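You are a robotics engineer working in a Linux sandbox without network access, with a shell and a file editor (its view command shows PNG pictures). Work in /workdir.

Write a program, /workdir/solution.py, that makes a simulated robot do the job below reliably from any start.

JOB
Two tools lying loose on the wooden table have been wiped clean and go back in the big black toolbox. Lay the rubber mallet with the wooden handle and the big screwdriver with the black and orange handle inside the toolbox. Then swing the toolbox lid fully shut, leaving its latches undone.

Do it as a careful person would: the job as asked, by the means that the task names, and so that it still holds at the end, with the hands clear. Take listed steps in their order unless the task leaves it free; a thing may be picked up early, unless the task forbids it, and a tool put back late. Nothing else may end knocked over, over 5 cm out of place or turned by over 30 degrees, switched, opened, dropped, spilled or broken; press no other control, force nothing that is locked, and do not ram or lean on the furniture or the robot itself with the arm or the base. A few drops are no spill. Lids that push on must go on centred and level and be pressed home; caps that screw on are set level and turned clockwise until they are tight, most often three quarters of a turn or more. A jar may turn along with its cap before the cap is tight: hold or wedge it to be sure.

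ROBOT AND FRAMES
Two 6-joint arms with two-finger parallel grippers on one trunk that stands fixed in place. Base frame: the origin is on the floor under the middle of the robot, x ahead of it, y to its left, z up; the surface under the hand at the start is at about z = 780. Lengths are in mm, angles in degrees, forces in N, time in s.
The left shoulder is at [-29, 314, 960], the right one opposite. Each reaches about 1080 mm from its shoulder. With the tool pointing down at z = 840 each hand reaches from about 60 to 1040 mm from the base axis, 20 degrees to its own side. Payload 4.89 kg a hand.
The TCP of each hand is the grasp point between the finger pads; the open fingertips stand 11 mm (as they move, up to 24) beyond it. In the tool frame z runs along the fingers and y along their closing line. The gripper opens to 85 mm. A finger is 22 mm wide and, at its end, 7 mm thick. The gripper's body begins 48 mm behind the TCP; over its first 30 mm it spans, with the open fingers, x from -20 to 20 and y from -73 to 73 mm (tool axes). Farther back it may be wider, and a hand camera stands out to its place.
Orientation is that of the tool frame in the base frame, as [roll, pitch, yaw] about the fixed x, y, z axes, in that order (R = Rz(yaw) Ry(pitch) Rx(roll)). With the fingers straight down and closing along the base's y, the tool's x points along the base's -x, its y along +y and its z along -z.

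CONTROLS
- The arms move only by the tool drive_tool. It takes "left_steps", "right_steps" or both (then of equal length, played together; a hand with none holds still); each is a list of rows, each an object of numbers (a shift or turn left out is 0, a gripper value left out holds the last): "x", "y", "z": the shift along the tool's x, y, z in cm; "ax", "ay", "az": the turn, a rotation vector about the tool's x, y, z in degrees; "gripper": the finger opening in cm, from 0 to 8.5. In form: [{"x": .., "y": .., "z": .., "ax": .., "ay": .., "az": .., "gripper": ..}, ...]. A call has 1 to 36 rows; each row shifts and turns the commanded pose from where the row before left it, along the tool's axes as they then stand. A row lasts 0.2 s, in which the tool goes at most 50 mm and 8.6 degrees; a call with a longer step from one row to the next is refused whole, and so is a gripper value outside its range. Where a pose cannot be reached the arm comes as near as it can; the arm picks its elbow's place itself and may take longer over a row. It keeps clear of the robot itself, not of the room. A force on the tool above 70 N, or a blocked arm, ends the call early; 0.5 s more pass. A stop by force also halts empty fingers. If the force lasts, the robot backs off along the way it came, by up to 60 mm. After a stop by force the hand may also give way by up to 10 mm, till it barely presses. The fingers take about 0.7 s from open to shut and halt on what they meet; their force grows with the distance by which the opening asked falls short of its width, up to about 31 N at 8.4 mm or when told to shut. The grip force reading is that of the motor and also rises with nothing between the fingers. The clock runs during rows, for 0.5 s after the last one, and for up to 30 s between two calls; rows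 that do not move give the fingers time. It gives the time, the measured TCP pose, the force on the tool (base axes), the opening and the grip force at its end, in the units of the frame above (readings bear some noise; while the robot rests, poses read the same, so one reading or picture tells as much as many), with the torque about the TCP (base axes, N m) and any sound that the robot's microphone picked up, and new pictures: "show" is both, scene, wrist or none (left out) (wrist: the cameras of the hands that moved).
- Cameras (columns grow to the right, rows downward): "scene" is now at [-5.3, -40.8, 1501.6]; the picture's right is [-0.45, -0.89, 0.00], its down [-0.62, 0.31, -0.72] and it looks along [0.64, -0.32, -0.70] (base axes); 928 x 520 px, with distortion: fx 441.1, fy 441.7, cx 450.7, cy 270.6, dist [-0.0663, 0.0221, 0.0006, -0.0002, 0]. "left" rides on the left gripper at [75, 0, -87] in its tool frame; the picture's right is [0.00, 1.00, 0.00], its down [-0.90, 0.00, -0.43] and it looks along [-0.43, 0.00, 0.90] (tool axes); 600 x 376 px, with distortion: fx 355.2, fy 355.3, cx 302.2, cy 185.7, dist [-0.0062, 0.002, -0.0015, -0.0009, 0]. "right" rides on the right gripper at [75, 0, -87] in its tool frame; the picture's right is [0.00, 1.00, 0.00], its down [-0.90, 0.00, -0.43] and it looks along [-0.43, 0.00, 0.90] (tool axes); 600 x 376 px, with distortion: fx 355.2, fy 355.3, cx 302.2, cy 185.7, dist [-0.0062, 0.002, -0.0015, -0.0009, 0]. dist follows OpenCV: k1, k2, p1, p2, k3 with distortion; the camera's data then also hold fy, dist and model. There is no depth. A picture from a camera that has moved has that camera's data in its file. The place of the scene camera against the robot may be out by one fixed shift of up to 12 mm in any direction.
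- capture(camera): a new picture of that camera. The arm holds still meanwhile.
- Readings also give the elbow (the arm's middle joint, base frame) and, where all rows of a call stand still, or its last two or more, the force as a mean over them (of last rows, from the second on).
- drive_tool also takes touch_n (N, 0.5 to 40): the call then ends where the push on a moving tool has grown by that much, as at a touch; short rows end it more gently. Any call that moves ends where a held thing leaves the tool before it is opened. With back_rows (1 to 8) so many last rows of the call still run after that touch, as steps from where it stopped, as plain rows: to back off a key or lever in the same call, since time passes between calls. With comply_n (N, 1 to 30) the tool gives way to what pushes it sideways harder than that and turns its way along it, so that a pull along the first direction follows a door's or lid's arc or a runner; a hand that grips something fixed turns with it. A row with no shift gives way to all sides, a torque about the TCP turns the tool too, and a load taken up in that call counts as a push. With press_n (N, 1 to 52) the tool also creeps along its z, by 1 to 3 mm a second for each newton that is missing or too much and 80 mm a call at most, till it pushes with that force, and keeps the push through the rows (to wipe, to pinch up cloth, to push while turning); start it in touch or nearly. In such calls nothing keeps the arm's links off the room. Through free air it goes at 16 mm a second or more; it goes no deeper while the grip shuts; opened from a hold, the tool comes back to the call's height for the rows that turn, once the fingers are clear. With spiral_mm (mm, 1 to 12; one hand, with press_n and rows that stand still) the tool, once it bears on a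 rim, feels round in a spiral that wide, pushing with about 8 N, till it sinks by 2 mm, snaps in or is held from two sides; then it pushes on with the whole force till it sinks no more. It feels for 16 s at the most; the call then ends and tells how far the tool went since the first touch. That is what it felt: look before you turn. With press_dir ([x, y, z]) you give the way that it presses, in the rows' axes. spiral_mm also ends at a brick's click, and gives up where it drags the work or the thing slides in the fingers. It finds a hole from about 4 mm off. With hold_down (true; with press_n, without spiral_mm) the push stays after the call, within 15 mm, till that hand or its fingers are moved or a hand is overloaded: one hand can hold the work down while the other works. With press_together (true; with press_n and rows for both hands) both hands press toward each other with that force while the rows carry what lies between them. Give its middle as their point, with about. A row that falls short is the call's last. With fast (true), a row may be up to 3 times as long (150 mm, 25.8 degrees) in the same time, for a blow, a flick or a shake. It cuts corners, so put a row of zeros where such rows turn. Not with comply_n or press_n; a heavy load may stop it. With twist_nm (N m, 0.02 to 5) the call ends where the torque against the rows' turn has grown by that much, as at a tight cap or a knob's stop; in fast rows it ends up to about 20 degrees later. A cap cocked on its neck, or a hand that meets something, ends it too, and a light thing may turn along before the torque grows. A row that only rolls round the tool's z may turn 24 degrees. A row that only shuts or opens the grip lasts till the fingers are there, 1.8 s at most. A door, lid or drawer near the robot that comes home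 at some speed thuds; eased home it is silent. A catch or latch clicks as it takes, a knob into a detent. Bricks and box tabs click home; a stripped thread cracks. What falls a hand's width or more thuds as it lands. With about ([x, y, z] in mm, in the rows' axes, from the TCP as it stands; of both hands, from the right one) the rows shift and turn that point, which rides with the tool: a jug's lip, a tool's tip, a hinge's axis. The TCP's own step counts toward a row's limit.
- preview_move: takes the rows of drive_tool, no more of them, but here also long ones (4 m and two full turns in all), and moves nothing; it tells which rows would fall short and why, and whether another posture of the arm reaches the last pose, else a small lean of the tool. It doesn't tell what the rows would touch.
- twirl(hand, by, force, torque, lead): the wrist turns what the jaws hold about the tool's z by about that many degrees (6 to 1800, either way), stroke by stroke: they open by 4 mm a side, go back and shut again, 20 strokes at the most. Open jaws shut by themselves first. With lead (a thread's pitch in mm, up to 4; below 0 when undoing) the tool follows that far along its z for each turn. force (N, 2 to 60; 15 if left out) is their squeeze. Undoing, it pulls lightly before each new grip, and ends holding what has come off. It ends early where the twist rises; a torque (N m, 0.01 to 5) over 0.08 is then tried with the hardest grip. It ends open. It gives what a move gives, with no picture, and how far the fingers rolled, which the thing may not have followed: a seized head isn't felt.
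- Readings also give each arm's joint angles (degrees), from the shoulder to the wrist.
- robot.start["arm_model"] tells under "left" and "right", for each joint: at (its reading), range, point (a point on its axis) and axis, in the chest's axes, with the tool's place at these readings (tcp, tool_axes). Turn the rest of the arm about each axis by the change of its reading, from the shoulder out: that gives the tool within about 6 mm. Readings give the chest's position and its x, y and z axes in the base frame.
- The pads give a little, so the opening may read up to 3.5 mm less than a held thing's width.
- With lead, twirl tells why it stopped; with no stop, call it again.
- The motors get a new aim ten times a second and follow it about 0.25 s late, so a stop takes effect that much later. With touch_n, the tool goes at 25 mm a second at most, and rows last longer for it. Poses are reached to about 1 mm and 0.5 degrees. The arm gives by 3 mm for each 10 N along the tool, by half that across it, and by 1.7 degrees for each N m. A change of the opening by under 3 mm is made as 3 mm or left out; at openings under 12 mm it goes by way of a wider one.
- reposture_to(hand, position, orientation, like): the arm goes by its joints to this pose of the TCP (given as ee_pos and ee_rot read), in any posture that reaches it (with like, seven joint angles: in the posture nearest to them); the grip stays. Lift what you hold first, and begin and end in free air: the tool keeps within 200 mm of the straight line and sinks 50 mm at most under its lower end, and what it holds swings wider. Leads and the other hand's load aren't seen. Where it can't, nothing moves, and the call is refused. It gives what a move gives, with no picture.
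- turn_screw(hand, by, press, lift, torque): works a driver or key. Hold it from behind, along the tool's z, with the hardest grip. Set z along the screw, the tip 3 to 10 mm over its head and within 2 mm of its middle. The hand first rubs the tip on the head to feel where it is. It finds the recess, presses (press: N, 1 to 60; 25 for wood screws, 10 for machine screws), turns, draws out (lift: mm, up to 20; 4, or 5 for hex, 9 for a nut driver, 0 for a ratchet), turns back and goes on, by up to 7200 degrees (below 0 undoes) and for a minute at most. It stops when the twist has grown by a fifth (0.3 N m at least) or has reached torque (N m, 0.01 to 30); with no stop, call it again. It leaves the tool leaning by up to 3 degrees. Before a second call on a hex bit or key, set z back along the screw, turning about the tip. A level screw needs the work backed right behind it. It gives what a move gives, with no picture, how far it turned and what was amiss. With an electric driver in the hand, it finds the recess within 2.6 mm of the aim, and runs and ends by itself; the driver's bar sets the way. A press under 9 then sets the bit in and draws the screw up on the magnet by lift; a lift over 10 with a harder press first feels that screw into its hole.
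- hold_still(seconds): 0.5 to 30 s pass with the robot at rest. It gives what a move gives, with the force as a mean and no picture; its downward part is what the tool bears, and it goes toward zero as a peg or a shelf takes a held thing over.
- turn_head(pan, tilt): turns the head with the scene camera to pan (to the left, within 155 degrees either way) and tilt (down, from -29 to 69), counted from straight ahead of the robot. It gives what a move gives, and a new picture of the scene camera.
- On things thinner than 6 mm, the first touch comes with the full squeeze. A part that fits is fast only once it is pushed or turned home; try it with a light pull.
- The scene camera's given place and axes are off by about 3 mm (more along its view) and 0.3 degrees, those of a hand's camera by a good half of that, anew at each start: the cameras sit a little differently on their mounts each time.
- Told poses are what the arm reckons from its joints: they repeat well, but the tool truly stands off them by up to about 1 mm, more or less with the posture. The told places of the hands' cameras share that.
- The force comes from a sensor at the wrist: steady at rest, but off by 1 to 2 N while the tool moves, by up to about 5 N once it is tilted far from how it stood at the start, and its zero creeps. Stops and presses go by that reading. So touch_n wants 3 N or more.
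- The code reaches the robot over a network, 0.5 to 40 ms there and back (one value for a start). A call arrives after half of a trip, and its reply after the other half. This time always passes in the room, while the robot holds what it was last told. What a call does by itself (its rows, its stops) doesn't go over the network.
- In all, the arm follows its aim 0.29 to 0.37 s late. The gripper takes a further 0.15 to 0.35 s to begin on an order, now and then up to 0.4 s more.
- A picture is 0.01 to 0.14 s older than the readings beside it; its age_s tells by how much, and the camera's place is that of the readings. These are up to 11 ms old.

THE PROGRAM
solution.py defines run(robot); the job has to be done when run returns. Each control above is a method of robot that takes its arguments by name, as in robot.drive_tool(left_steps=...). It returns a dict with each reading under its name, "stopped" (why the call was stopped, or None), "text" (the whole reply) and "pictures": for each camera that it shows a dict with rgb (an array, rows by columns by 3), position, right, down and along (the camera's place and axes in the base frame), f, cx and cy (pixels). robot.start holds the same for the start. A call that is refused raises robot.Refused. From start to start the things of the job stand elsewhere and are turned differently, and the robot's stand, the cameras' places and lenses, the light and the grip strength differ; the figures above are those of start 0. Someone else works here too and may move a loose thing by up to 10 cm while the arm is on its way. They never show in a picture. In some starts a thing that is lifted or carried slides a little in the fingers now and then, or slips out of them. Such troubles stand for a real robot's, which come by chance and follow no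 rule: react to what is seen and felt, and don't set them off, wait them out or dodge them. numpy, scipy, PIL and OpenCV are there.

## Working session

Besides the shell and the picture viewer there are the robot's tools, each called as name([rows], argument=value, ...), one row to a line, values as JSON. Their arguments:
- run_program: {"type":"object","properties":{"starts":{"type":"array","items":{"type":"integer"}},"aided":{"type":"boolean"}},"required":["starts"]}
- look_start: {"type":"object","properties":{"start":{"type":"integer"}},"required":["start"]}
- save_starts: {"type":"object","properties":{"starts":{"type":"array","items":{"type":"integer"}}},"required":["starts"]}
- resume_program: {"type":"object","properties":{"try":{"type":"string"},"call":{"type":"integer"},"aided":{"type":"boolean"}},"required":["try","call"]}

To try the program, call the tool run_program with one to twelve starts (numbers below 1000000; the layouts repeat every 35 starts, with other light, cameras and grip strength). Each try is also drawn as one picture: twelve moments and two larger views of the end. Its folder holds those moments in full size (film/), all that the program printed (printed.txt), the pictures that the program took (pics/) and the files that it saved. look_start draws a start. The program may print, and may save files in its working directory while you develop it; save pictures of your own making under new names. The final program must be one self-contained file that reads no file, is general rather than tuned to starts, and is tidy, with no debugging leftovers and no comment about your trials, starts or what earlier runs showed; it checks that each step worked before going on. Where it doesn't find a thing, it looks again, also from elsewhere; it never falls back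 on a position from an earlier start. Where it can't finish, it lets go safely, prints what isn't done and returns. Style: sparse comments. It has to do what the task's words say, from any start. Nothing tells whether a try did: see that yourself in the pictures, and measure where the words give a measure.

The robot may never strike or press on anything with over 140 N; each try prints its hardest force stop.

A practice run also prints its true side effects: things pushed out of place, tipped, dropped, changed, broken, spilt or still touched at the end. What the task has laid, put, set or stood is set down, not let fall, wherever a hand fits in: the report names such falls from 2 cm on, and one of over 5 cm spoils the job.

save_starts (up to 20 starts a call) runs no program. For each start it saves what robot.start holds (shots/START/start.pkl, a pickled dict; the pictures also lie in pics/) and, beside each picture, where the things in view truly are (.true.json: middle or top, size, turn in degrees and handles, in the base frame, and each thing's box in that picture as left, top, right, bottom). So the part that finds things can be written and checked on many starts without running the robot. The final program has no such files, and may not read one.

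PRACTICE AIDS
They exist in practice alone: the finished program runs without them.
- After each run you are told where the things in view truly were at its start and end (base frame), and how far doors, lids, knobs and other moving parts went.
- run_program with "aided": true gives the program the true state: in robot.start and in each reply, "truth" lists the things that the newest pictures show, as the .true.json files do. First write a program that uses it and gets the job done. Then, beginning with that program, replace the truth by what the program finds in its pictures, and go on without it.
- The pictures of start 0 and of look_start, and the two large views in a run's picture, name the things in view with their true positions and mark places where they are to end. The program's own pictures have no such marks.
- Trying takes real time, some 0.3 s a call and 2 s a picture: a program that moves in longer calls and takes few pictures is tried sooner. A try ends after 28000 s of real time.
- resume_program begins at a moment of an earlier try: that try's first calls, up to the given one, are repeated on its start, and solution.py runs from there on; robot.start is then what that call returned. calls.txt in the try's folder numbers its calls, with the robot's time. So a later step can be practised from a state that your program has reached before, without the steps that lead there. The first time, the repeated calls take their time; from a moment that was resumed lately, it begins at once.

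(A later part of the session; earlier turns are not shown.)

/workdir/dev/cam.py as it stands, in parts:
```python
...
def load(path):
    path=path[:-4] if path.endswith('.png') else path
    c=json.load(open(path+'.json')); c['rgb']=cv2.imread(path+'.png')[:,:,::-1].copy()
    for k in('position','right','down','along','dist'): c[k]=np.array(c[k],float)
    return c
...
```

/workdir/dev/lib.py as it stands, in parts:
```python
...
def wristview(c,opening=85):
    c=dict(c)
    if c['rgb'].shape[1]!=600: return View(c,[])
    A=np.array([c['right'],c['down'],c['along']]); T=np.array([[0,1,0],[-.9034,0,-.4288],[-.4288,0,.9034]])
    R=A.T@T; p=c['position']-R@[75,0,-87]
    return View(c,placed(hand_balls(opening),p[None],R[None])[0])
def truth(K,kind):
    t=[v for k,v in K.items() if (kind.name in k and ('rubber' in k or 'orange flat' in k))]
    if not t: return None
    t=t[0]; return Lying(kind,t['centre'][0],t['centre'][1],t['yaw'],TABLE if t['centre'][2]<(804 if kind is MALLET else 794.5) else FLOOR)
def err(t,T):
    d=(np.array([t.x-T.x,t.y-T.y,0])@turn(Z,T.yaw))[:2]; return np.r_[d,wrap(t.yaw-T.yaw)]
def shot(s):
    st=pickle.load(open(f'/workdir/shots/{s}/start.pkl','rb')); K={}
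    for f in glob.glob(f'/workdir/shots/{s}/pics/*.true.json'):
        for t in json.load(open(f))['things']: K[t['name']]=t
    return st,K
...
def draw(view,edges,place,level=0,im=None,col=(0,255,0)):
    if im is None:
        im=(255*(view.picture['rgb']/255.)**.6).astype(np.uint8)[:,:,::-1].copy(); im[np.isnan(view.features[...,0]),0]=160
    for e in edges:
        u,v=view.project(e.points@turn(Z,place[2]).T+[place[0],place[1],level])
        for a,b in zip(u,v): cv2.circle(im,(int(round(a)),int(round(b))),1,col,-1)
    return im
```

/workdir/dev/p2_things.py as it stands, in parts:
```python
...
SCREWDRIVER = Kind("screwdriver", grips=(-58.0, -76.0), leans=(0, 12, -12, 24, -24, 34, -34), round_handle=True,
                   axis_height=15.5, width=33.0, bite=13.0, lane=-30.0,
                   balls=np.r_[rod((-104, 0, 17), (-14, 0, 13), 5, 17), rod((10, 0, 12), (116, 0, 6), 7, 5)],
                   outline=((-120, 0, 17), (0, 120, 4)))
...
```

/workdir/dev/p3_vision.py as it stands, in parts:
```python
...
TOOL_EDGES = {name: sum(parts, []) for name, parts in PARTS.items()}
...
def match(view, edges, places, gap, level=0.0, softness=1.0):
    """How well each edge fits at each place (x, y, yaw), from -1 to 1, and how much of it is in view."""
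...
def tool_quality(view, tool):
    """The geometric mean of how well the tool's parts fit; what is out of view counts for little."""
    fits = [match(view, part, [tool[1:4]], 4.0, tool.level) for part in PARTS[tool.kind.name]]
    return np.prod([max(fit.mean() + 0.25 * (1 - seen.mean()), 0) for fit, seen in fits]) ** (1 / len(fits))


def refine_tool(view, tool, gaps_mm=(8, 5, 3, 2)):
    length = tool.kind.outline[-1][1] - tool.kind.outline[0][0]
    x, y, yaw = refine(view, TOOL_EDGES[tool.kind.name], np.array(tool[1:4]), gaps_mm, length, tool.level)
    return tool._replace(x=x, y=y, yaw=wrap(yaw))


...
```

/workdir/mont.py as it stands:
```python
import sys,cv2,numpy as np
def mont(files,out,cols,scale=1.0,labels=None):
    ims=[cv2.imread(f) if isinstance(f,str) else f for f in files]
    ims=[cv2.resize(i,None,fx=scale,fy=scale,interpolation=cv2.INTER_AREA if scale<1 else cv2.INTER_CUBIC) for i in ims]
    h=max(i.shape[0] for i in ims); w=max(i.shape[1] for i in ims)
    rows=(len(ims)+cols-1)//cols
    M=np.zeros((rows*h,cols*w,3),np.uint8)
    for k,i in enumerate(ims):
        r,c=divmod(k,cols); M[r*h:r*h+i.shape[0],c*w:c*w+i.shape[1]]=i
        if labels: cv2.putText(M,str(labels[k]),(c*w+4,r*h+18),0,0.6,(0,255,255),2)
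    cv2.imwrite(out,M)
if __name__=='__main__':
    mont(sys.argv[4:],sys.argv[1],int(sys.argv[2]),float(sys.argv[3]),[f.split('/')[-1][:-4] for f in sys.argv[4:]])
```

```bash
cd /workdir && cat dev/lib.py dev/rep.py dev/show.py dev/t9.py dev/t8.py dev/sub.py; for s in 7 14; do echo == $s; grep -v '^ *\. ' runs/009_start$s/log.txt | cut -c1-220 | head -70; done
```

```text
import os,pickle,glob,json,sys,time
src=''.join(open(f'/workdir/dev/{n}.py').read() for n in('p1_geom','p2_things','p3_vision','p4_motion','p5_plan','p6_job'))
exec(compile(src,'lib_src','exec'))
np.set_printoptions(precision=1,suppress=True,linewidth=170)
def wristview(c,opening=85):
    c=dict(c)
    if c['rgb'].shape[1]!=600: return View(c,[])
    A=np.array([c['right'],c['down'],c['along']]); T=np.array([[0,1,0],[-.9034,0,-.4288],[-.4288,0,.9034]])
    R=A.T@T; p=c['position']-R@[75,0,-87]
    return View(c,placed(hand_balls(opening),p[None],R[None])[0])
def truth(K,kind):
    t=[v for k,v in K.items() if (kind.name in k and ('rubber' in k or 'orange flat' in k))]
    if not t: return None
    t=t[0]; return Lying(kind,t['centre'][0],t['centre'][1],t['yaw'],TABLE if t['centre'][2]<(804 if kind is MALLET else 794.5) else FLOOR)
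def err(t,T):
    d=(np.array([t.x-T.x,t.y-T.y,0])@turn(Z,T.yaw))[:2]; return np.r_[d,wrap(t.yaw-T.yaw)]
def shot(s):
    st=pickle.load(open(f'/workdir/shots/{s}/start.pkl','rb')); K={}
    for f in glob.glob(f'/workdir/shots/{s}/pics/*.true.json'):
        for t in json.load(open(f))['things']: K[t['name']]=t
    return st,K
class Fake:
    def __init__(s,st): s.start=st
def draw(view,edges,place,level=0,im=None,col=(0,255,0)):
    if im is None:
        im=(255*(view.picture['rgb']/255.)**.6).astype(np.uint8)[:,:,::-1].copy(); im[np.isnan(view.features[...,0]),0]=160
    for e in edges:
        u,v=view.project(e.points@turn(Z,place[2]).T+[place[0],place[1],level])
        for a,b in zip(u,v): cv2.circle(im,(int(round(a)),int(round(b))),1,col,-1)
    return im
import sys,glob,re
for d in sorted(sum([glob.glob('runs/'+a+'_*') for a in sys.argv[1:]],[]),key=lambda d:(d[5:8],int(d.split('start')[1]))):
    try: L=open(d+'/log.txt').read().split('\n')
    except FileNotFoundError: continue
    def g(p): return [m.group(1) for l in L for m in [re.search(p,l)] if m]
    stops=[l.strip()[:20]+l[l.index('STOP'):][:90] for l in L if 'STOP' in l and 'changed by as much' not in l]
    lows=[]
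    for i,l in enumerate(L):
        if l.strip().startswith('lower  '):
            z0=float(re.findall(r'-?[\d.]+',l)[2]); j=i+1
            while 'lower ->' not in L[j]: j+=1
            lows.append('/'.join('%.0f'%(float(re.search(r'\[.*?, .*?, (.*?)\]',x).group(1))-z0) for x in L[i+1:j] if '[' in x))
    print(d[5:],'take',''.join(a[0] for a in g(r'take -> (\w+)')),'bring',''.join(a[0] for a in g(r'bring -> (\w+)')),'insp',len(g(r'(inspect ->)')),'like',*g(r'likeness -> ([-\d.]+)'),'low',*lows,'box',*g(r'refine_box -> \[([-\d.]+)'),'lid',*g(r'lid_angle -> \[(.*?)\]'),*g(r'lid_is_home -> (\w+)'),*stops)
import sys,glob,pickle; sys.path.insert(0,'dev'); sys.path.insert(0,'.')
from cam import *; from mont import mont
def show(files,cols=4,scale=0.75,out='v/a.png',g=0.65):
    mont([bright(pickle.load(open(f,'rb'))[0]['rgb'],g)[:,:,::-1].copy() for f in files],out,cols,scale,[f.split('/')[-1][:-4] for f in files])
if __name__=='__main__': show(sys.argv[3:],int(sys.argv[1]),float(sys.argv[2]))
exec(open('dev/lib.py').read())
from multiprocessing import Pool
np.set_printoptions(precision=2)
def one(v,K,name,tag):
    out=[]; box=Toolbox(*K['toolbox'].get('top',K['toolbox'].get('centre'))[:2],0)
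    for kind in(MALLET,SCREWDRIVER):
        T=truth(K,kind); vis=match(v,TOOL_EDGES[kind.name],[T[1:4]],4.,T.level)[1].mean() if T else 0
        L=sorted(sightings(v,kind,box),key=lambda a:-a[0])
        tr=[(q,err(t,T)) for q,t in L if T and t.shift_from(T)<25]; fa=[q for q,t in L if not T or t.shift_from(T)>=25]
        out.append((kind.name,tag,name,vis,tr[0] if tr else None,fa[0] if fa else 0))
    return out
def job(a):
    if isinstance(a,int):
        st,K=shot(a); b=Body(Fake(st)); own=np.r_[b.balls('left'),b.balls('right')]
        return sum([one(View(st['pictures'][cam],own),K,f'shot{a}',cam) for cam in('scene','right','left')],[])
    c,K,names=pickle.load(open(a,'rb')); tag=a.split('_')[-1][:-4]
    if not(tag in('survey','box','end') or tag.endswith('210') or tag.endswith('70')): return []
    if tag=='end': K={'toolbox':K['toolbox']}
    return one(wristview(c),K,a[5:-4],'scene' if c['rgb'].shape[1]>600 else {'survey':'right','end':'right'}.get(tag,tag))
with Pool(2) as p: R=sum(p.map(job,list(range(20))+sorted(glob.glob('runs/00[47]*/p*.pkl'))),[])
for key in sorted({r[:2] for r in R}):
    r=[a for a in R if a[:2]==key]; t=[a[4] for a in r if a[4] and a[3]>.7]
    print(key,'false',np.sort([a[5] for a in r])[::-1][:4],'miss',[a[2] for a in r if a[3]>.7 and not a[4]])
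    if t: e=np.array([a[1] for a in t]); print('    true',len(t),np.sort([a[0] for a in t])[:8],'err',e.mean(0),e.std(0),np.abs(e).max(0))
exec(open('dev/lib.py').read())
np.set_printoptions(precision=2)
rows={}
for d in ['runs/004_start0']+sorted(glob.glob('runs/007_*')):
    for f in sorted(glob.glob(d+'/p*.pkl')):
        c,K,names=pickle.load(open(f,'rb')); tag=f.split('_')[-1][:-4]
        if not(tag in('survey','box') or tag.endswith('210') or tag.endswith('70')): continue
        v=wristview(c)
        if c['rgb'].shape[1]>600: tag='scene'
        for kind in(MALLET,SCREWDRIVER):
            T=truth(K,kind)
            if T is None or tool_quality(v,T)[1]<0.7: continue
            t=refine_tool(v,T); fit,seen=match(v,TOOL_EDGES[kind.name],[t[1:4]],4.,t.level)
            rows.setdefault((kind.name,tag),[]).append((fit[0]/np.maximum(seen[0],1e-6),err(t,T),tool_quality(v,t)[0]))
for k,r in sorted(rows.items()):
    print(k,len(r)); F=np.array([a[0] for a in r]); e=np.array([a[1] for a in r])
    print('  mean',F.mean(0)); print('  min ',F.min(0)); print('  err',e.mean(0),e.std(0),'q',np.sort([a[2] for a in r]))
def sub(f,*pairs):
    s=open(f).read()
    for a,b in pairs:
        assert a in s,a
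        s=s.replace(a,b)
    open(f,'w').write(s)
== 7
find_box 
  pic 1 scene
  pic 2
  find_box -> [0.64 box[ 8.965e+02 -4.397e+02 -3.000e-01]] (0.3s)
  pic 3
  refine_box -> [0.90 box[ 899.8 -443.6   -0. ]] (0.1s)
find_box -> [view view] (0.6s)
sightings -> [[0.77 mallet(373,-643,89,780)] [0.77 mallet(373,-643,89,780)] [0.77 mallet(373,-643,89,780)]] (0.7s)
sightings -> [[0.81 mallet(379,-645,90,780)] [0.81 mallet(379,-645,90,780)] [0.81 mallet(379,-645,90,780)]] (0.8s)
sightings -> [[0.77 screwdriver(294,-120,60,780)] [0.77 screwdriver(294,-120,60,780)] [0.51 screwdriver(1171,-93,14,780)]] (0.3s)
sightings -> [[0.78 screwdriver(301,-123,60,780)] [0.78 screwdriver(301,-123,60,780)] [0.37 screwdriver(939,-137,-164,780)]] (0.2s)
stow  mallet
  locate  mallet
    inspect  mallet(379,-645,90,780)
      pic 4
      sightings -> [[0.85 mallet(381,-648,90,780)] [0.85 mallet(381,-648,90,780)] [0.85 mallet(381,-648,90,780)]] (0.4s)
    inspect -> mallet(381,-648,90,780) (0.4s)
  locate -> mallet(381,-648,90,780) (0.4s)
  choose_plan  mallet(381,-648,90,780) []
  choose_plan -> Plan((82.0, 0, 0, 0) goal mallet(780,-404,180,784) place [ 698. -404.  812.] h180 n17) (0.3s)
  take  mallet(381,-648,90,780) [[ 381. -566.  808.] .]
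    pic 5
    likeness -> 0.93 (0.0s)
    pic 6
    likeness -> 0.60 (0.0s)
  take -> True (0.1s)
  bring  mallet Plan((82.0, 0, 0, 0) goal mallet(780,-404,180,784) place [ 698. -404.  812.] h180 n17)
    lower  mallet [[ 698. -404.  812.] .]
    lower -> True (0.0s)
  bring -> True (0.0s)
  pic 7
  refine_box -> [0.91 box[ 8.998e+02 -4.432e+02  1.000e-01]] (0.1s)
  lies_in_box  view mallet
    sightings -> [[0.44 mallet(758,-273,180,780)] [0.30 mallet(886,-265,-175,780)] [0.00 mallet(756,-402,-179,784)]] (0.7s)
  lies_in_box -> False (0.7s)
  locate  mallet
    inspect  mallet(780,-404,180,784)
      pic 8
      sightings -> [[0.67 mallet(778,-402,-179,784)] [0.43 mallet(772,-179,-90,780)] [0.43 mallet(772,-179,-91,780)]] (0.6s)
    inspect -> mallet(778,-402,-179,784) (0.6s)
  locate -> mallet(778,-402,-179,784) (0.6s)
stow -> None (2.2s)
stow  screwdriver
  locate  screwdriver
    inspect  screwdriver(301,-123,60,780)
      pic 9
      sightings -> [[0.77 screwdriver(301,-125,60,780)] [0.77 screwdriver(301,-125,60,780)]] (0.0s)
    inspect -> screwdriver(301,-125,60,780) (0.1s)
  locate -> screwdriver(301,-125,60,780) (0.1s)
  choose_plan  screwdriver(301,-125,60,780) []
  choose_plan -> Plan((-58.0, 180, 0, 0) goal screwdriver(800,-475,0,784) place [ 742. -473.  815.] h-180 n13) (0.2s)
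  take  screwdriver(301,-125,60,780) [[ 272. -175.  807.] .]
    pic 10
    likeness -> 0.95 (0.0s)
    pic 11
    likeness -> 0.89 (0.0s)
  take -> True (0.0s)
  bring  screwdriver Plan((-58.0, 180, 0, 0) goal screwdriver(800,-475,0,784) place [ 742. -473.  815.] h-180 n13)
    lower  screwdriver [[ 742. -473.  815.] .]
    lower -> True (0.0s)
  bring -> True (0.0s)
  pic 12
  refine_box -> [0.90 box[ 8.998e+02 -4.429e+02  2.000e-01]] (0.1s)
  lies_in_box  view screwdriver
    sightings -> [[0.76 screwdriver(798,-474,-0,784)] [0.76 screwdriver(798,-474,-0,784)] [0.39 screwdriver(1059,-222,-154,780)]] (0.2s)
  lies_in_box -> True (0.2s)
stow -> None (0.7s)
pic 13
refine_box -> [0.90 box[ 8.998e+02 -4.429e+02  2.000e-01]] (0.1s)
lies_in_box  view mallet
== 14
find_box 
  pic 1 scene
  pic 2
  find_box -> [0.64 box[ 9.006e+02 -4.323e+02 -9.000e-01]] (0.3s)
  pic 3
  refine_box -> [0.89 box[ 8.991e+02 -4.436e+02  1.000e-01]] (0.1s)
find_box -> [view view] (0.7s)
sightings -> [[0.75 mallet(380,-639,90,780)] [0.75 mallet(380,-639,90,780)] [0.75 mallet(380,-639,90,780)]] (0.8s)
sightings -> [[0.81 mallet(379,-646,90,780)] [0.81 mallet(379,-646,90,780)] [0.81 mallet(379,-646,90,780)]] (0.8s)
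sightings -> [[0.65 screwdriver(378,86,-116,780)] [0.65 screwdriver(378,86,-116,780)] [0.51 screwdriver(1168,-92,14,780)]] (0.3s)
sightings -> [[0.38 screwdriver(936,-111,-167,780)] [0.37 screwdriver(939,-137,-165,780)] [0.31 screwdriver(867,-177,119,780)]] (0.2s)
stow  mallet
  locate  mallet
    inspect  mallet(379,-646,90,780)
      pic 4
      sightings -> [[0.85 mallet(379,-649,90,780)] [0.85 mallet(379,-649,90,780)] [0.85 mallet(379,-649,90,780)]] (0.3s)
    inspect -> mallet(379,-649,90,780) (0.3s)
  locate -> mallet(379,-649,90,780) (0.3s)
  choose_plan  mallet(379,-649,90,780) []
  choose_plan -> Plan((82.0, 0, 0, 0) goal mallet(779,-404,180,784) place [ 697. -404.  812.] h-180 n17) (0.3s)
  take  mallet(379,-649,90,780) [[ 379. -567.  808.] .]
    pic 5
    likeness -> 0.94 (0.0s)
    pic 6
    likeness -> 0.57 (0.0s)
  take -> True (0.1s)
  bring  mallet Plan((82.0, 0, 0, 0) goal mallet(779,-404,180,784) place [ 697. -404.  812.] h-180 n17)
    lower  mallet [[ 697. -404.  812.] .]
    lower -> True (0.0s)
  bring -> True (0.0s)
  pic 7
  refine_box -> [0.90 box[ 8.987e+02 -4.435e+02  1.000e-01]] (0.1s)
  lies_in_box  view mallet
    sightings -> [[0.41 mallet(757,-274,-180,780)] [0.30 mallet(884,-265,-176,780)] [0.28 mallet(743,-365,164,784)]] (0.7s)
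  lies_in_box -> False (0.7s)
  locate  mallet
    inspect  mallet(779,-404,180,784)
      pic 8
      sightings -> [[0.45 mallet(771,-180,-90,780)] [0.45 mallet(771,-180,-90,780)] [0.45 mallet(771,-180,-90,780)]] (0.4s)
      pic 9
      sightings -> [[0.42 mallet(1073,-40,-109,780)] [0.41 mallet(840,-169,171,780)] [0.41 mallet(718,-106,-33,780)]] (0.6s)
    inspect -> None (1.1s)
    pic 10
    pic 11 scene
    sightings -> [[0.59 mallet(775,-399,-180,784)] [0.59 mallet(775,-399,-180,784)] [0.59 mallet(775,-399,-180,784)]] (0.7s)
    sightings -> [[0.52 mallet(766,-393,179,784)] [0.52 mallet(766,-393,179,784)] [0.52 mallet(766,-393,179,784)]] (0.7s)
    inspect  mallet(775,-399,-180,784)
      pic 12
      sightings -> [[0.45 mallet(771,-180,-90,780)] [0.45 mallet(771,-180,-90,780)] [0.37 mallet(770,-233,-91,780)]] (0.5s)
      pic 13
      sightings -> [[0.42 mallet(1072,-40,-109,780)] [0.40 mallet(718,-106,-32,780)] [0.40 mallet(718,-106,-32,780)]] (0.5s)
    inspect -> None (1.0s)
    pic 14
    refine_box -> [0.89 box[ 8.991e+02 -4.437e+02  1.000e-01]] (0.1s)
    sightings -> [[0.40 mallet(757,-273,-180,780)] [0.30 mallet(604,-458,-82,780)] [0.00 mallet(756,-401,-179,784)]] (0.8s)
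    pic 15
    pic 16 scene
    sightings -> [[0.47 mallet(792,-149,174,780)] [0.47 mallet(792,-149,174,780)] [0.47 mallet(792,-149,174,780)]] (0.6s)
    sightings -> [[0.47 mallet(865,-268,177,780)] [0.41 mallet(899,-797,172,780)] [0.41 mallet(899,-797,172,780)]] (0.7s)
    pic 17
    pic 18 scene
    sightings -> [[0.42 mallet(783,-113,-116,780)] [0.20 mallet(713,-526,175,784)] [0.00 mallet(465,-511,2,780)]] (0.5s)
    sightings -> [[0.54 mallet(765,-394,180,784)] [0.54 mallet(765,-394,180,784)] [0.54 mallet(765,-394,180,784)]] (0.7s)
    pic 19
    pic 20 scene
    sightings -> [[0.25 mallet(286,204,-33,780)] [0.25 mallet(287,206,-34,780)] [0.23 mallet(548,-355,103,780)]] (0.6s)
    sightings -> [[0.49 mallet(1087,-193,36,780)] [0.47 mallet(1084,-113,-2,780)] [0.46 mallet(1084,-113,-2,780)]] (0.7s)
    pic 21
    pic 22 scene
    sightings -> [[0.47 mallet(758,-400,179,784)] [0.45 mallet(757,-400,-179,784)] [0.45 mallet(757,-400,-179,784)]] (0.7s)
```

```bash
cd /workdir && python3 dev/show.py 2 1.3 runs/009_start14/p07.pkl runs/009_start14/p08.pkl runs/009_start7/p08.pkl runs/009_start7/p13.pkl
```

```text
(no output)
```

View /workdir/v/a.png

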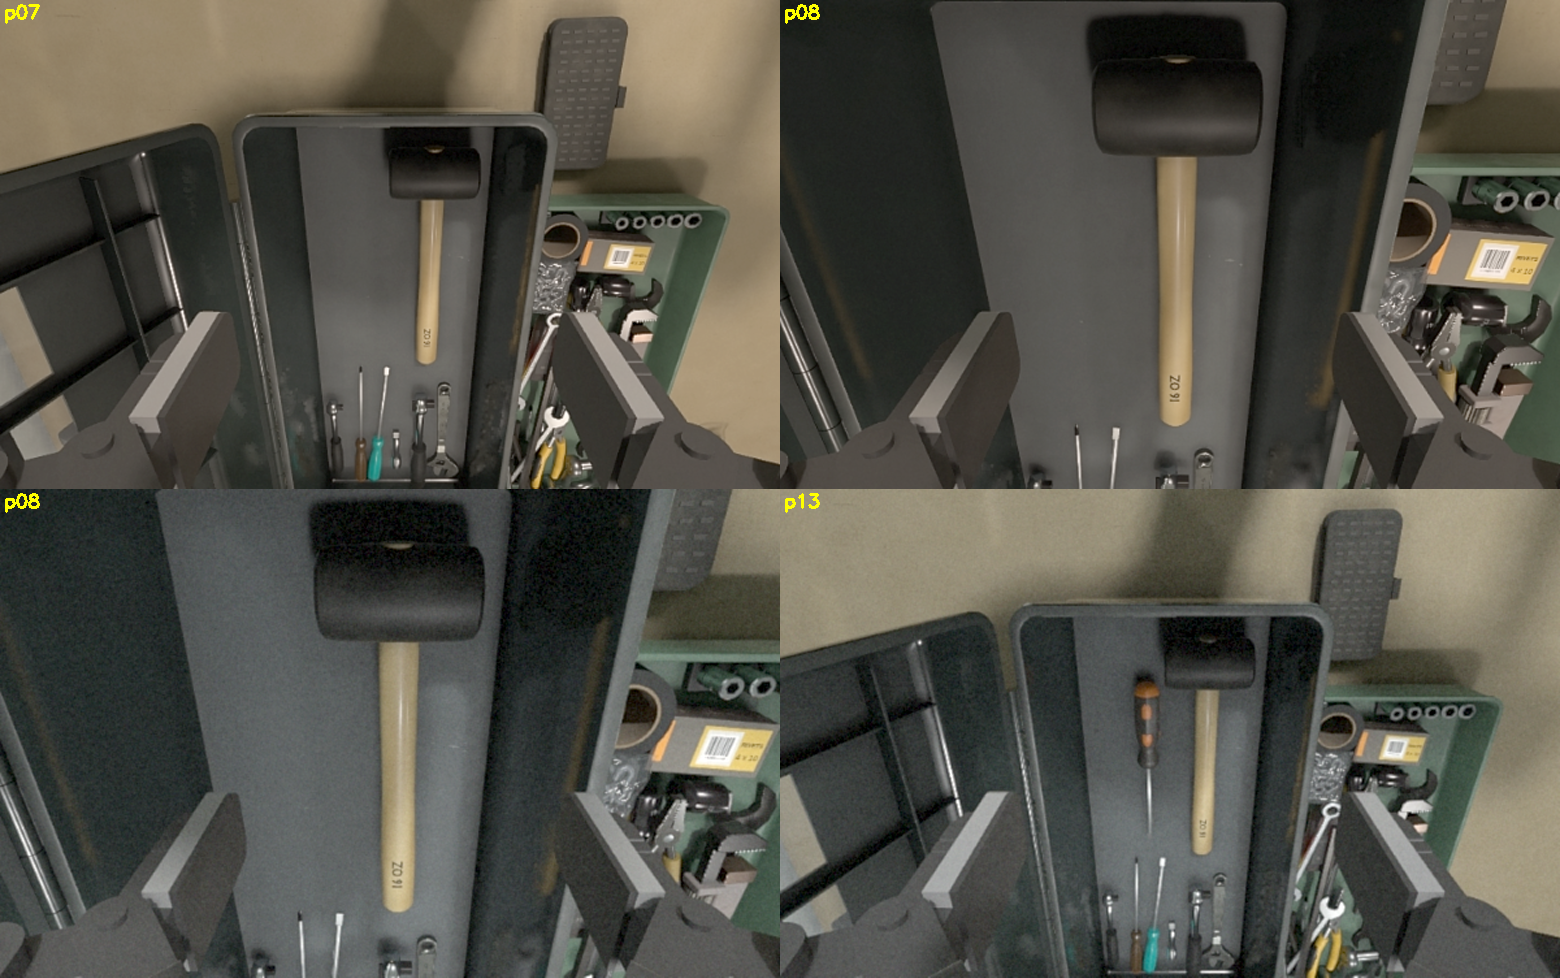

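```bash
cd /workdir && ls runs/009_start3 runs/009_start3/pics | head -60; for s in 3 8 10 12 14; do echo == $s; grep -n -A4 'inspect  screwdriver' runs/009_start$s/log.txt | grep -v ' \. ' | cut -c1-160 | head -5;  grep -n 'screwdriver' runs/009_start$s/log.txt | grep sightings | cut -c1-130 | head -8; done
```

```text
runs/009_start3:
calls.txt
film
film.png
log.txt
p01.pkl
p02.pkl
p03.pkl
p04.pkl
p05.pkl
p06.pkl
p07.pkl
p08.pkl
p09.pkl
p10.pkl
p11.pkl
p12.pkl
p13.pkl
p14.pkl
p15.pkl
p16.pkl
p17.pkl
p18.pkl
p19.pkl
p20.pkl
p21.pkl
p22.pkl
p23.pkl
p24.pkl
p25.pkl
p26.pkl
p27.pkl
p28.pkl
p29.pkl
p30.pkl
p31.pkl
p32.pkl
p33.pkl
p34.pkl
p35.pkl
p36.pkl
p37.pkl
p38.pkl
p39.pkl
p40.pkl
p41.pkl
p42.pkl
p43.pkl
p44.pkl
p45.pkl
p46.pkl
p47.pkl
p48.pkl
p49.pkl
p50.pkl
p51.pkl
pics
printed.txt
solution.py

== 3
62:    inspect  screwdriver(324,-9,129,780)
64-      pic 9
65-      sightings -> [[0.51 screwdriver(323,-10,129,780)] [0.51 screwdriver(323,-10,129,780)] [0.13 screwdriver(230,-10,90,780)]] (0.1s)
--
77:    inspect  screwdriver(323,-9,129,780)
13:sightings -> [[0.66 screwdriver(331,-4,129,780)] [0.66 screwdriver(331,-4,129,780)] [0.46 screwdriver(1242,-45,15,780)]] (0.3s)
14:sightings -> [[0.77 screwdriver(324,-9,129,780)] [0.77 screwdriver(324,-9,129,780)] [0.36 screwdriver(912,-116,18,780)]] (0.2s)
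65:      sightings -> [[0.51 screwdriver(323,-10,129,780)] [0.51 screwdriver(323,-10,129,780)] [0.13 screwdriver(230,-10,90,780)]]
68:      sightings -> [[0.49 screwdriver(323,-10,129,780)] [0.49 screwdriver(323,-10,129,780)] [0.12 screwdriver(231,-10,90,780)]]
70:      sightings -> [[0.48 screwdriver(323,-10,129,780)] [0.48 screwdriver(323,-10,129,780)] [0.00 screwdriver(230,-7,90,780)]] 
75:    sightings -> [[0.78 screwdriver(323,-9,129,780)] [0.78 screwdriver(323,-9,129,780)] [0.31 screwdriver(1034,-117,54,780)]] (
76:    sightings -> [[0.66 screwdriver(331,-4,129,780)] [0.66 screwdriver(331,-4,129,780)] [0.47 screwdriver(1243,-46,15,780)]] (0
80:      sightings -> [[0.49 screwdriver(323,-10,129,780)] [0.49 screwdriver(323,-10,129,780)] [0.09 screwdriver(230,-7,90,780)]] 
== 8
63:    inspect  screwdriver(271,-126,-131,780)
65-      pic 9
66-      sightings -> [[0.54 screwdriver(273,-127,-131,780)] [0.54 screwdriver(273,-127,-131,780)]] (0.0s)
--
78:    inspect  screwdriver(271,-126,-131,780)
13:sightings -> [[0.72 screwdriver(271,-126,-131,780)] [0.72 screwdriver(271,-126,-131,780)] [0.53 screwdriver(1165,-105,13,780)]]
14:sightings -> [[0.66 screwdriver(269,-127,-130,780)] [0.66 screwdriver(269,-127,-130,780)] [0.39 screwdriver(863,-193,130,780)]]
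66:      sightings -> [[0.54 screwdriver(273,-127,-131,780)] [0.54 screwdriver(273,-127,-131,780)]] (0.0s)
69:      sightings -> [[0.53 screwdriver(273,-126,-131,780)] [0.53 screwdriver(273,-126,-131,780)]] (0.0s)
71:      sightings -> [[0.51 screwdriver(273,-126,-131,780)] [0.51 screwdriver(273,-126,-130,780)]] (0.0s)
76:    sightings -> [[0.65 screwdriver(268,-127,-130,780)] [0.65 screwdriver(268,-127,-130,780)] [0.38 screwdriver(859,-168,19,780
77:    sightings -> [[0.71 screwdriver(271,-126,-131,780)] [0.71 screwdriver(271,-126,-131,780)] [0.53 screwdriver(1165,-105,13,78
81:      sightings -> [[0.53 screwdriver(273,-127,-131,780)] [0.52 screwdriver(273,-127,-131,780)]] (0.0s)
== 10
63:    inspect  screwdriver(362,19,-139,780)
65-      pic 9
66-      sightings -> [[0.53 screwdriver(357,15,-139,780)] [0.53 screwdriver(357,15,-139,780)] [0.22 screwdriver(637,-177,-160,780)]] (0.1s)
--
79:    inspect  screwdriver(362,19,-139,780)
13:sightings -> [[0.64 screwdriver(362,19,-139,780)] [0.64 screwdriver(362,19,-139,780)] [0.51 screwdriver(1171,-97,14,780)]] (0.3
14:sightings -> [[0.61 screwdriver(355,15,-140,780)] [0.36 screwdriver(858,-164,19,780)] [0.34 screwdriver(840,-201,142,780)]] (0.
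66:      sightings -> [[0.53 screwdriver(357,15,-139,780)] [0.53 screwdriver(357,15,-139,780)] [0.22 screwdriver(637,-177,-160,780
69:      sightings -> [[0.52 screwdriver(357,14,-139,780)] [0.52 screwdriver(357,15,-139,780)] [0.25 screwdriver(639,-177,-160,780
71:      sightings -> [[0.50 screwdriver(357,15,-139,780)] [0.50 screwdriver(357,15,-139,780)] [0.25 screwdriver(594,-183,-159,780
77:    sightings -> [[0.61 screwdriver(355,16,-140,780)] [0.39 screwdriver(851,-188,128,780)] [0.36 screwdriver(858,-164,19,780)]]
78:    sightings -> [[0.64 screwdriver(362,19,-139,780)] [0.64 screwdriver(362,19,-139,780)] [0.51 screwdriver(1171,-97,14,780)]] 
82:      sightings -> [[0.52 screwdriver(357,15,-139,780)] [0.52 screwdriver(357,15,-139,780)] [0.22 screwdriver(597,-183,-159,780
== 12
56:    inspect  screwdriver(246,-332,77,780)
58-      pic 8
59-      sightings -> [[0.51 screwdriver(244,-334,77,780)] [0.31 screwdriver(265,-436,92,780)] [0.00 screwdriver(192,-333,101,780)]] (0.1s)
60-      pic 9
--
13:sightings -> [[0.55 screwdriver(1164,-153,13,780)] [0.43 screwdriver(826,-261,139,780)] [0.42 screwdriver(1156,-207,-19,780)]] 
14:sightings -> [[0.76 screwdriver(246,-332,77,780)] [0.76 screwdriver(246,-332,77,780)] [0.38 screwdriver(940,-138,178,780)]] (0.
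59:      sightings -> [[0.51 screwdriver(244,-334,77,780)] [0.31 screwdriver(265,-436,92,780)] [0.00 screwdriver(192,-333,101,780)
61:      sightings -> [[0.48 screwdriver(244,-334,77,780)] [0.48 screwdriver(244,-334,77,780)] [0.31 screwdriver(266,-437,92,780)]
63:      sightings -> [[0.50 screwdriver(244,-334,77,780)] [0.50 screwdriver(244,-334,77,780)] [0.32 screwdriver(265,-437,92,780)]
68:    sightings -> [[0.77 screwdriver(246,-333,77,780)] [0.77 screwdriver(246,-333,77,780)] [0.40 screwdriver(863,-217,19,780)]] 
69:    sightings -> [[0.56 screwdriver(1165,-153,13,780)] [0.42 screwdriver(826,-261,139,780)] [0.41 screwdriver(1156,-207,-19,780
73:      sightings -> [[0.51 screwdriver(244,-334,77,780)] [0.51 screwdriver(244,-334,77,780)] [0.31 screwdriver(266,-437,92,780)]
== 14
124:    inspect  screwdriver(378,86,-116,780)
126-      pic 31
127-      sightings -> [[0.50 screwdriver(379,82,-117,780)] [0.50 screwdriver(379,82,-117,780)] [0.05 screwdriver(188,169,-92,780)]] (0.1s)
--
139:    inspect  screwdriver(378,85,-116,780)
13:sightings -> [[0.65 screwdriver(378,86,-116,780)] [0.65 screwdriver(378,86,-116,780)] [0.51 screwdriver(1168,-92,14,780)]] (0.3
14:sightings -> [[0.38 screwdriver(936,-111,-167,780)] [0.37 screwdriver(939,-137,-165,780)] [0.31 screwdriver(867,-177,119,780)]]
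127:      sightings -> [[0.50 screwdriver(379,82,-117,780)] [0.50 screwdriver(379,82,-117,780)] [0.05 screwdriver(188,169,-92,780)
130:      sightings -> [[0.49 screwdriver(379,81,-117,780)] [0.49 screwdriver(379,81,-117,780)] [0.04 screwdriver(188,177,-91,780)
132:      sightings -> [[0.51 screwdriver(379,81,-117,780)] [0.50 screwdriver(379,81,-117,780)] [0.00 screwdriver(188,175,-92,780)
137:    sightings -> [[0.42 screwdriver(936,-178,65,780)] [0.37 screwdriver(855,-163,19,780)] [0.36 screwdriver(936,-139,-165,780)
138:    sightings -> [[0.65 screwdriver(378,85,-116,780)] [0.65 screwdriver(378,85,-116,780)] [0.50 screwdriver(1168,-92,14,780)]]
142:      sightings -> [[0.49 screwdriver(379,81,-117,780)] [0.49 screwdriver(379,81,-117,780)] [0.00 screwdriver(188,169,-91,780)
```

```bash
cd /workdir && cat > dev/t18.py <<'E'
exec(open('dev/lib.py').read())
from mont import mont
np.set_printoptions(precision=2)
ims=[]
for s,n in ((3,9),(8,9),(10,9),(12,8),(14,31),(7,9),(5,9),(15,9)):
    c=pickle.load(open(f'runs/009_start{s}/p{n:02d}.pkl','rb'))[0]; v=wristview(c)
    st,K=shot(s); T=truth(K,SCREWDRIVER); t=refine_tool(v,T)
    fit,seen=match(v,TOOL_EDGES['screwdriver'],[t[1:4]],4.,t.level)
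    print(s,fit[0],seen[0].round(1),err(t,T),'%.2f'%tool_quality(v,t))
    im=draw(v,TOOL_EDGES['screwdriver'],t[1:4],t.level); ims.append(cv2.resize(im[:,200:400],None,fx=2,fy=2,interpolation=cv2.INTER_CUBIC))
cv2.imwrite('v/a.png',np.vstack([np.hstack(ims[:4]),np.hstack(ims[4:])]))
E
PYTHONPATH=. python3 dev/t18.py
```

```text
Traceback (most recent call last):
  File "/workdir/dev/t18.py", line 1, in <module>
    exec(open('dev/lib.py').read())
    ~~~~^^^^^^^^^^^^^^^^^^^^^^^^^^^
  File "<string>", line 3, in <module>
  File "lib_src", line 5, in <module>
    for s,n in ((3,9),(8,9),(10,9),(12,8),(14,31),(7,9),(5,9),(15,9)):
    ^^^^^^^^^^
ModuleNotFoundError: No module named 'cv2'
```

View /workdir/v/a.png

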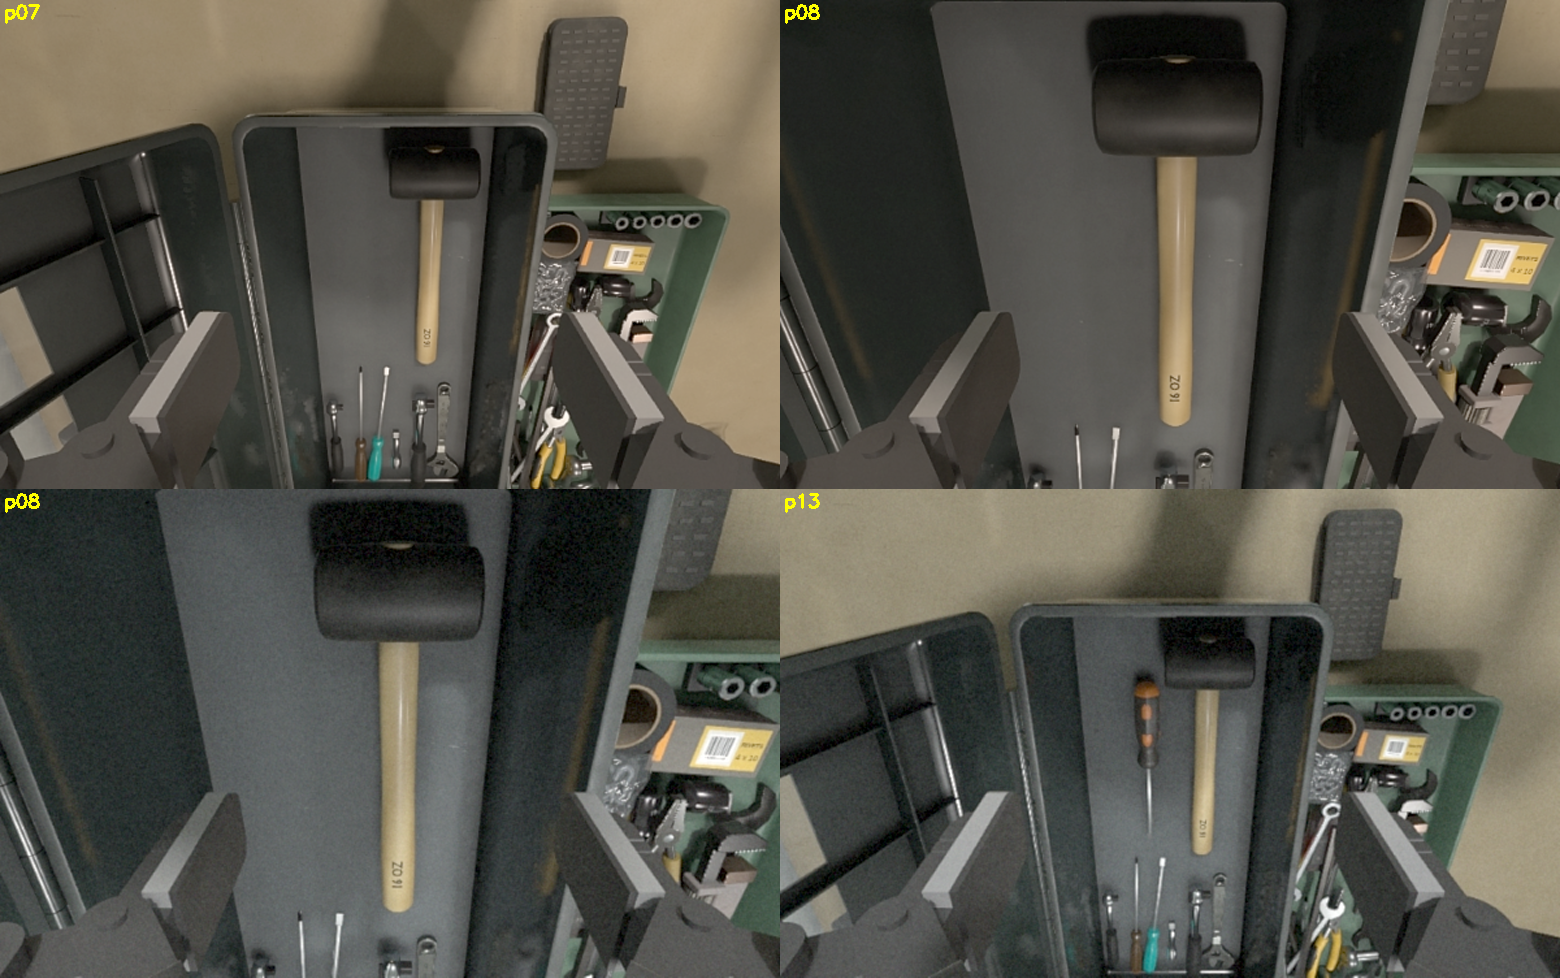

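```bash
cd /workdir && sed -i '/from mont/d' dev/t18.py && python3 dev/t18.py
```

```text
3 [ 0.74  0.52 -0.17 -0.11  0.6   0.59  0.44  0.99  0.96  1.    0.98] [1. 1. 1. 1. 1. 1. 1. 1. 1. 1. 1.] [-3.79  2.89  0.51] 0.51
8 [ 0.71  0.4   0.12 -0.11  0.63  0.62  0.47  0.97  1.    0.97  1.  ] [1. 1. 1. 1. 1. 1. 1. 1. 1. 1. 1.] [-1.45  4.56 -0.94] 0.54
10 [ 0.76  0.51 -0.07 -0.08  0.56  0.59  0.47  0.99  0.99  0.99  0.98] [1. 1. 1. 1. 1. 1. 1. 1. 1. 1. 1.] [ 1.74 -0.28 -0.01] 0.53
12 [ 0.66  0.4  -0.05 -0.05  0.65  0.65  0.47  0.99  0.95  0.99  0.95] [1. 1. 1. 1. 1. 1. 1. 1. 1. 1. 1.] [-2.95  0.56 -0.06] 0.52
14 [ 0.72  0.49 -0.17 -0.05  0.6   0.59  0.38  0.97  1.    0.99  0.96] [1. 1. 1. 1. 1. 1. 1. 1. 1. 1. 1.] [ 0.55 -0.11 -0.52] 0.50
7 [0.89 0.91 0.89 0.87 0.54 0.58 0.48 0.99 0.97 0.96 0.98] [1. 1. 1. 1. 1. 1. 1. 1. 1. 1. 1.] [-0.56  1.24  0.41] 0.77
5 [0.89 0.92 0.9  0.88 0.46 0.49 0.45 0.98 0.93 0.79 0.76] [1.  1.  1.  1.  1.  1.  1.  1.  1.  0.8 0.8] [-0.41 -1.2  -0.42] 0.72
15 [0.87 0.92 0.85 0.88 0.42 0.49 0.43 0.92 0.95 0.96 0.77] [1.  1.  1.  1.  1.  1.  1.  1.  1.  1.  0.8] [-0.43 -0.59  0.28] 0.71
```

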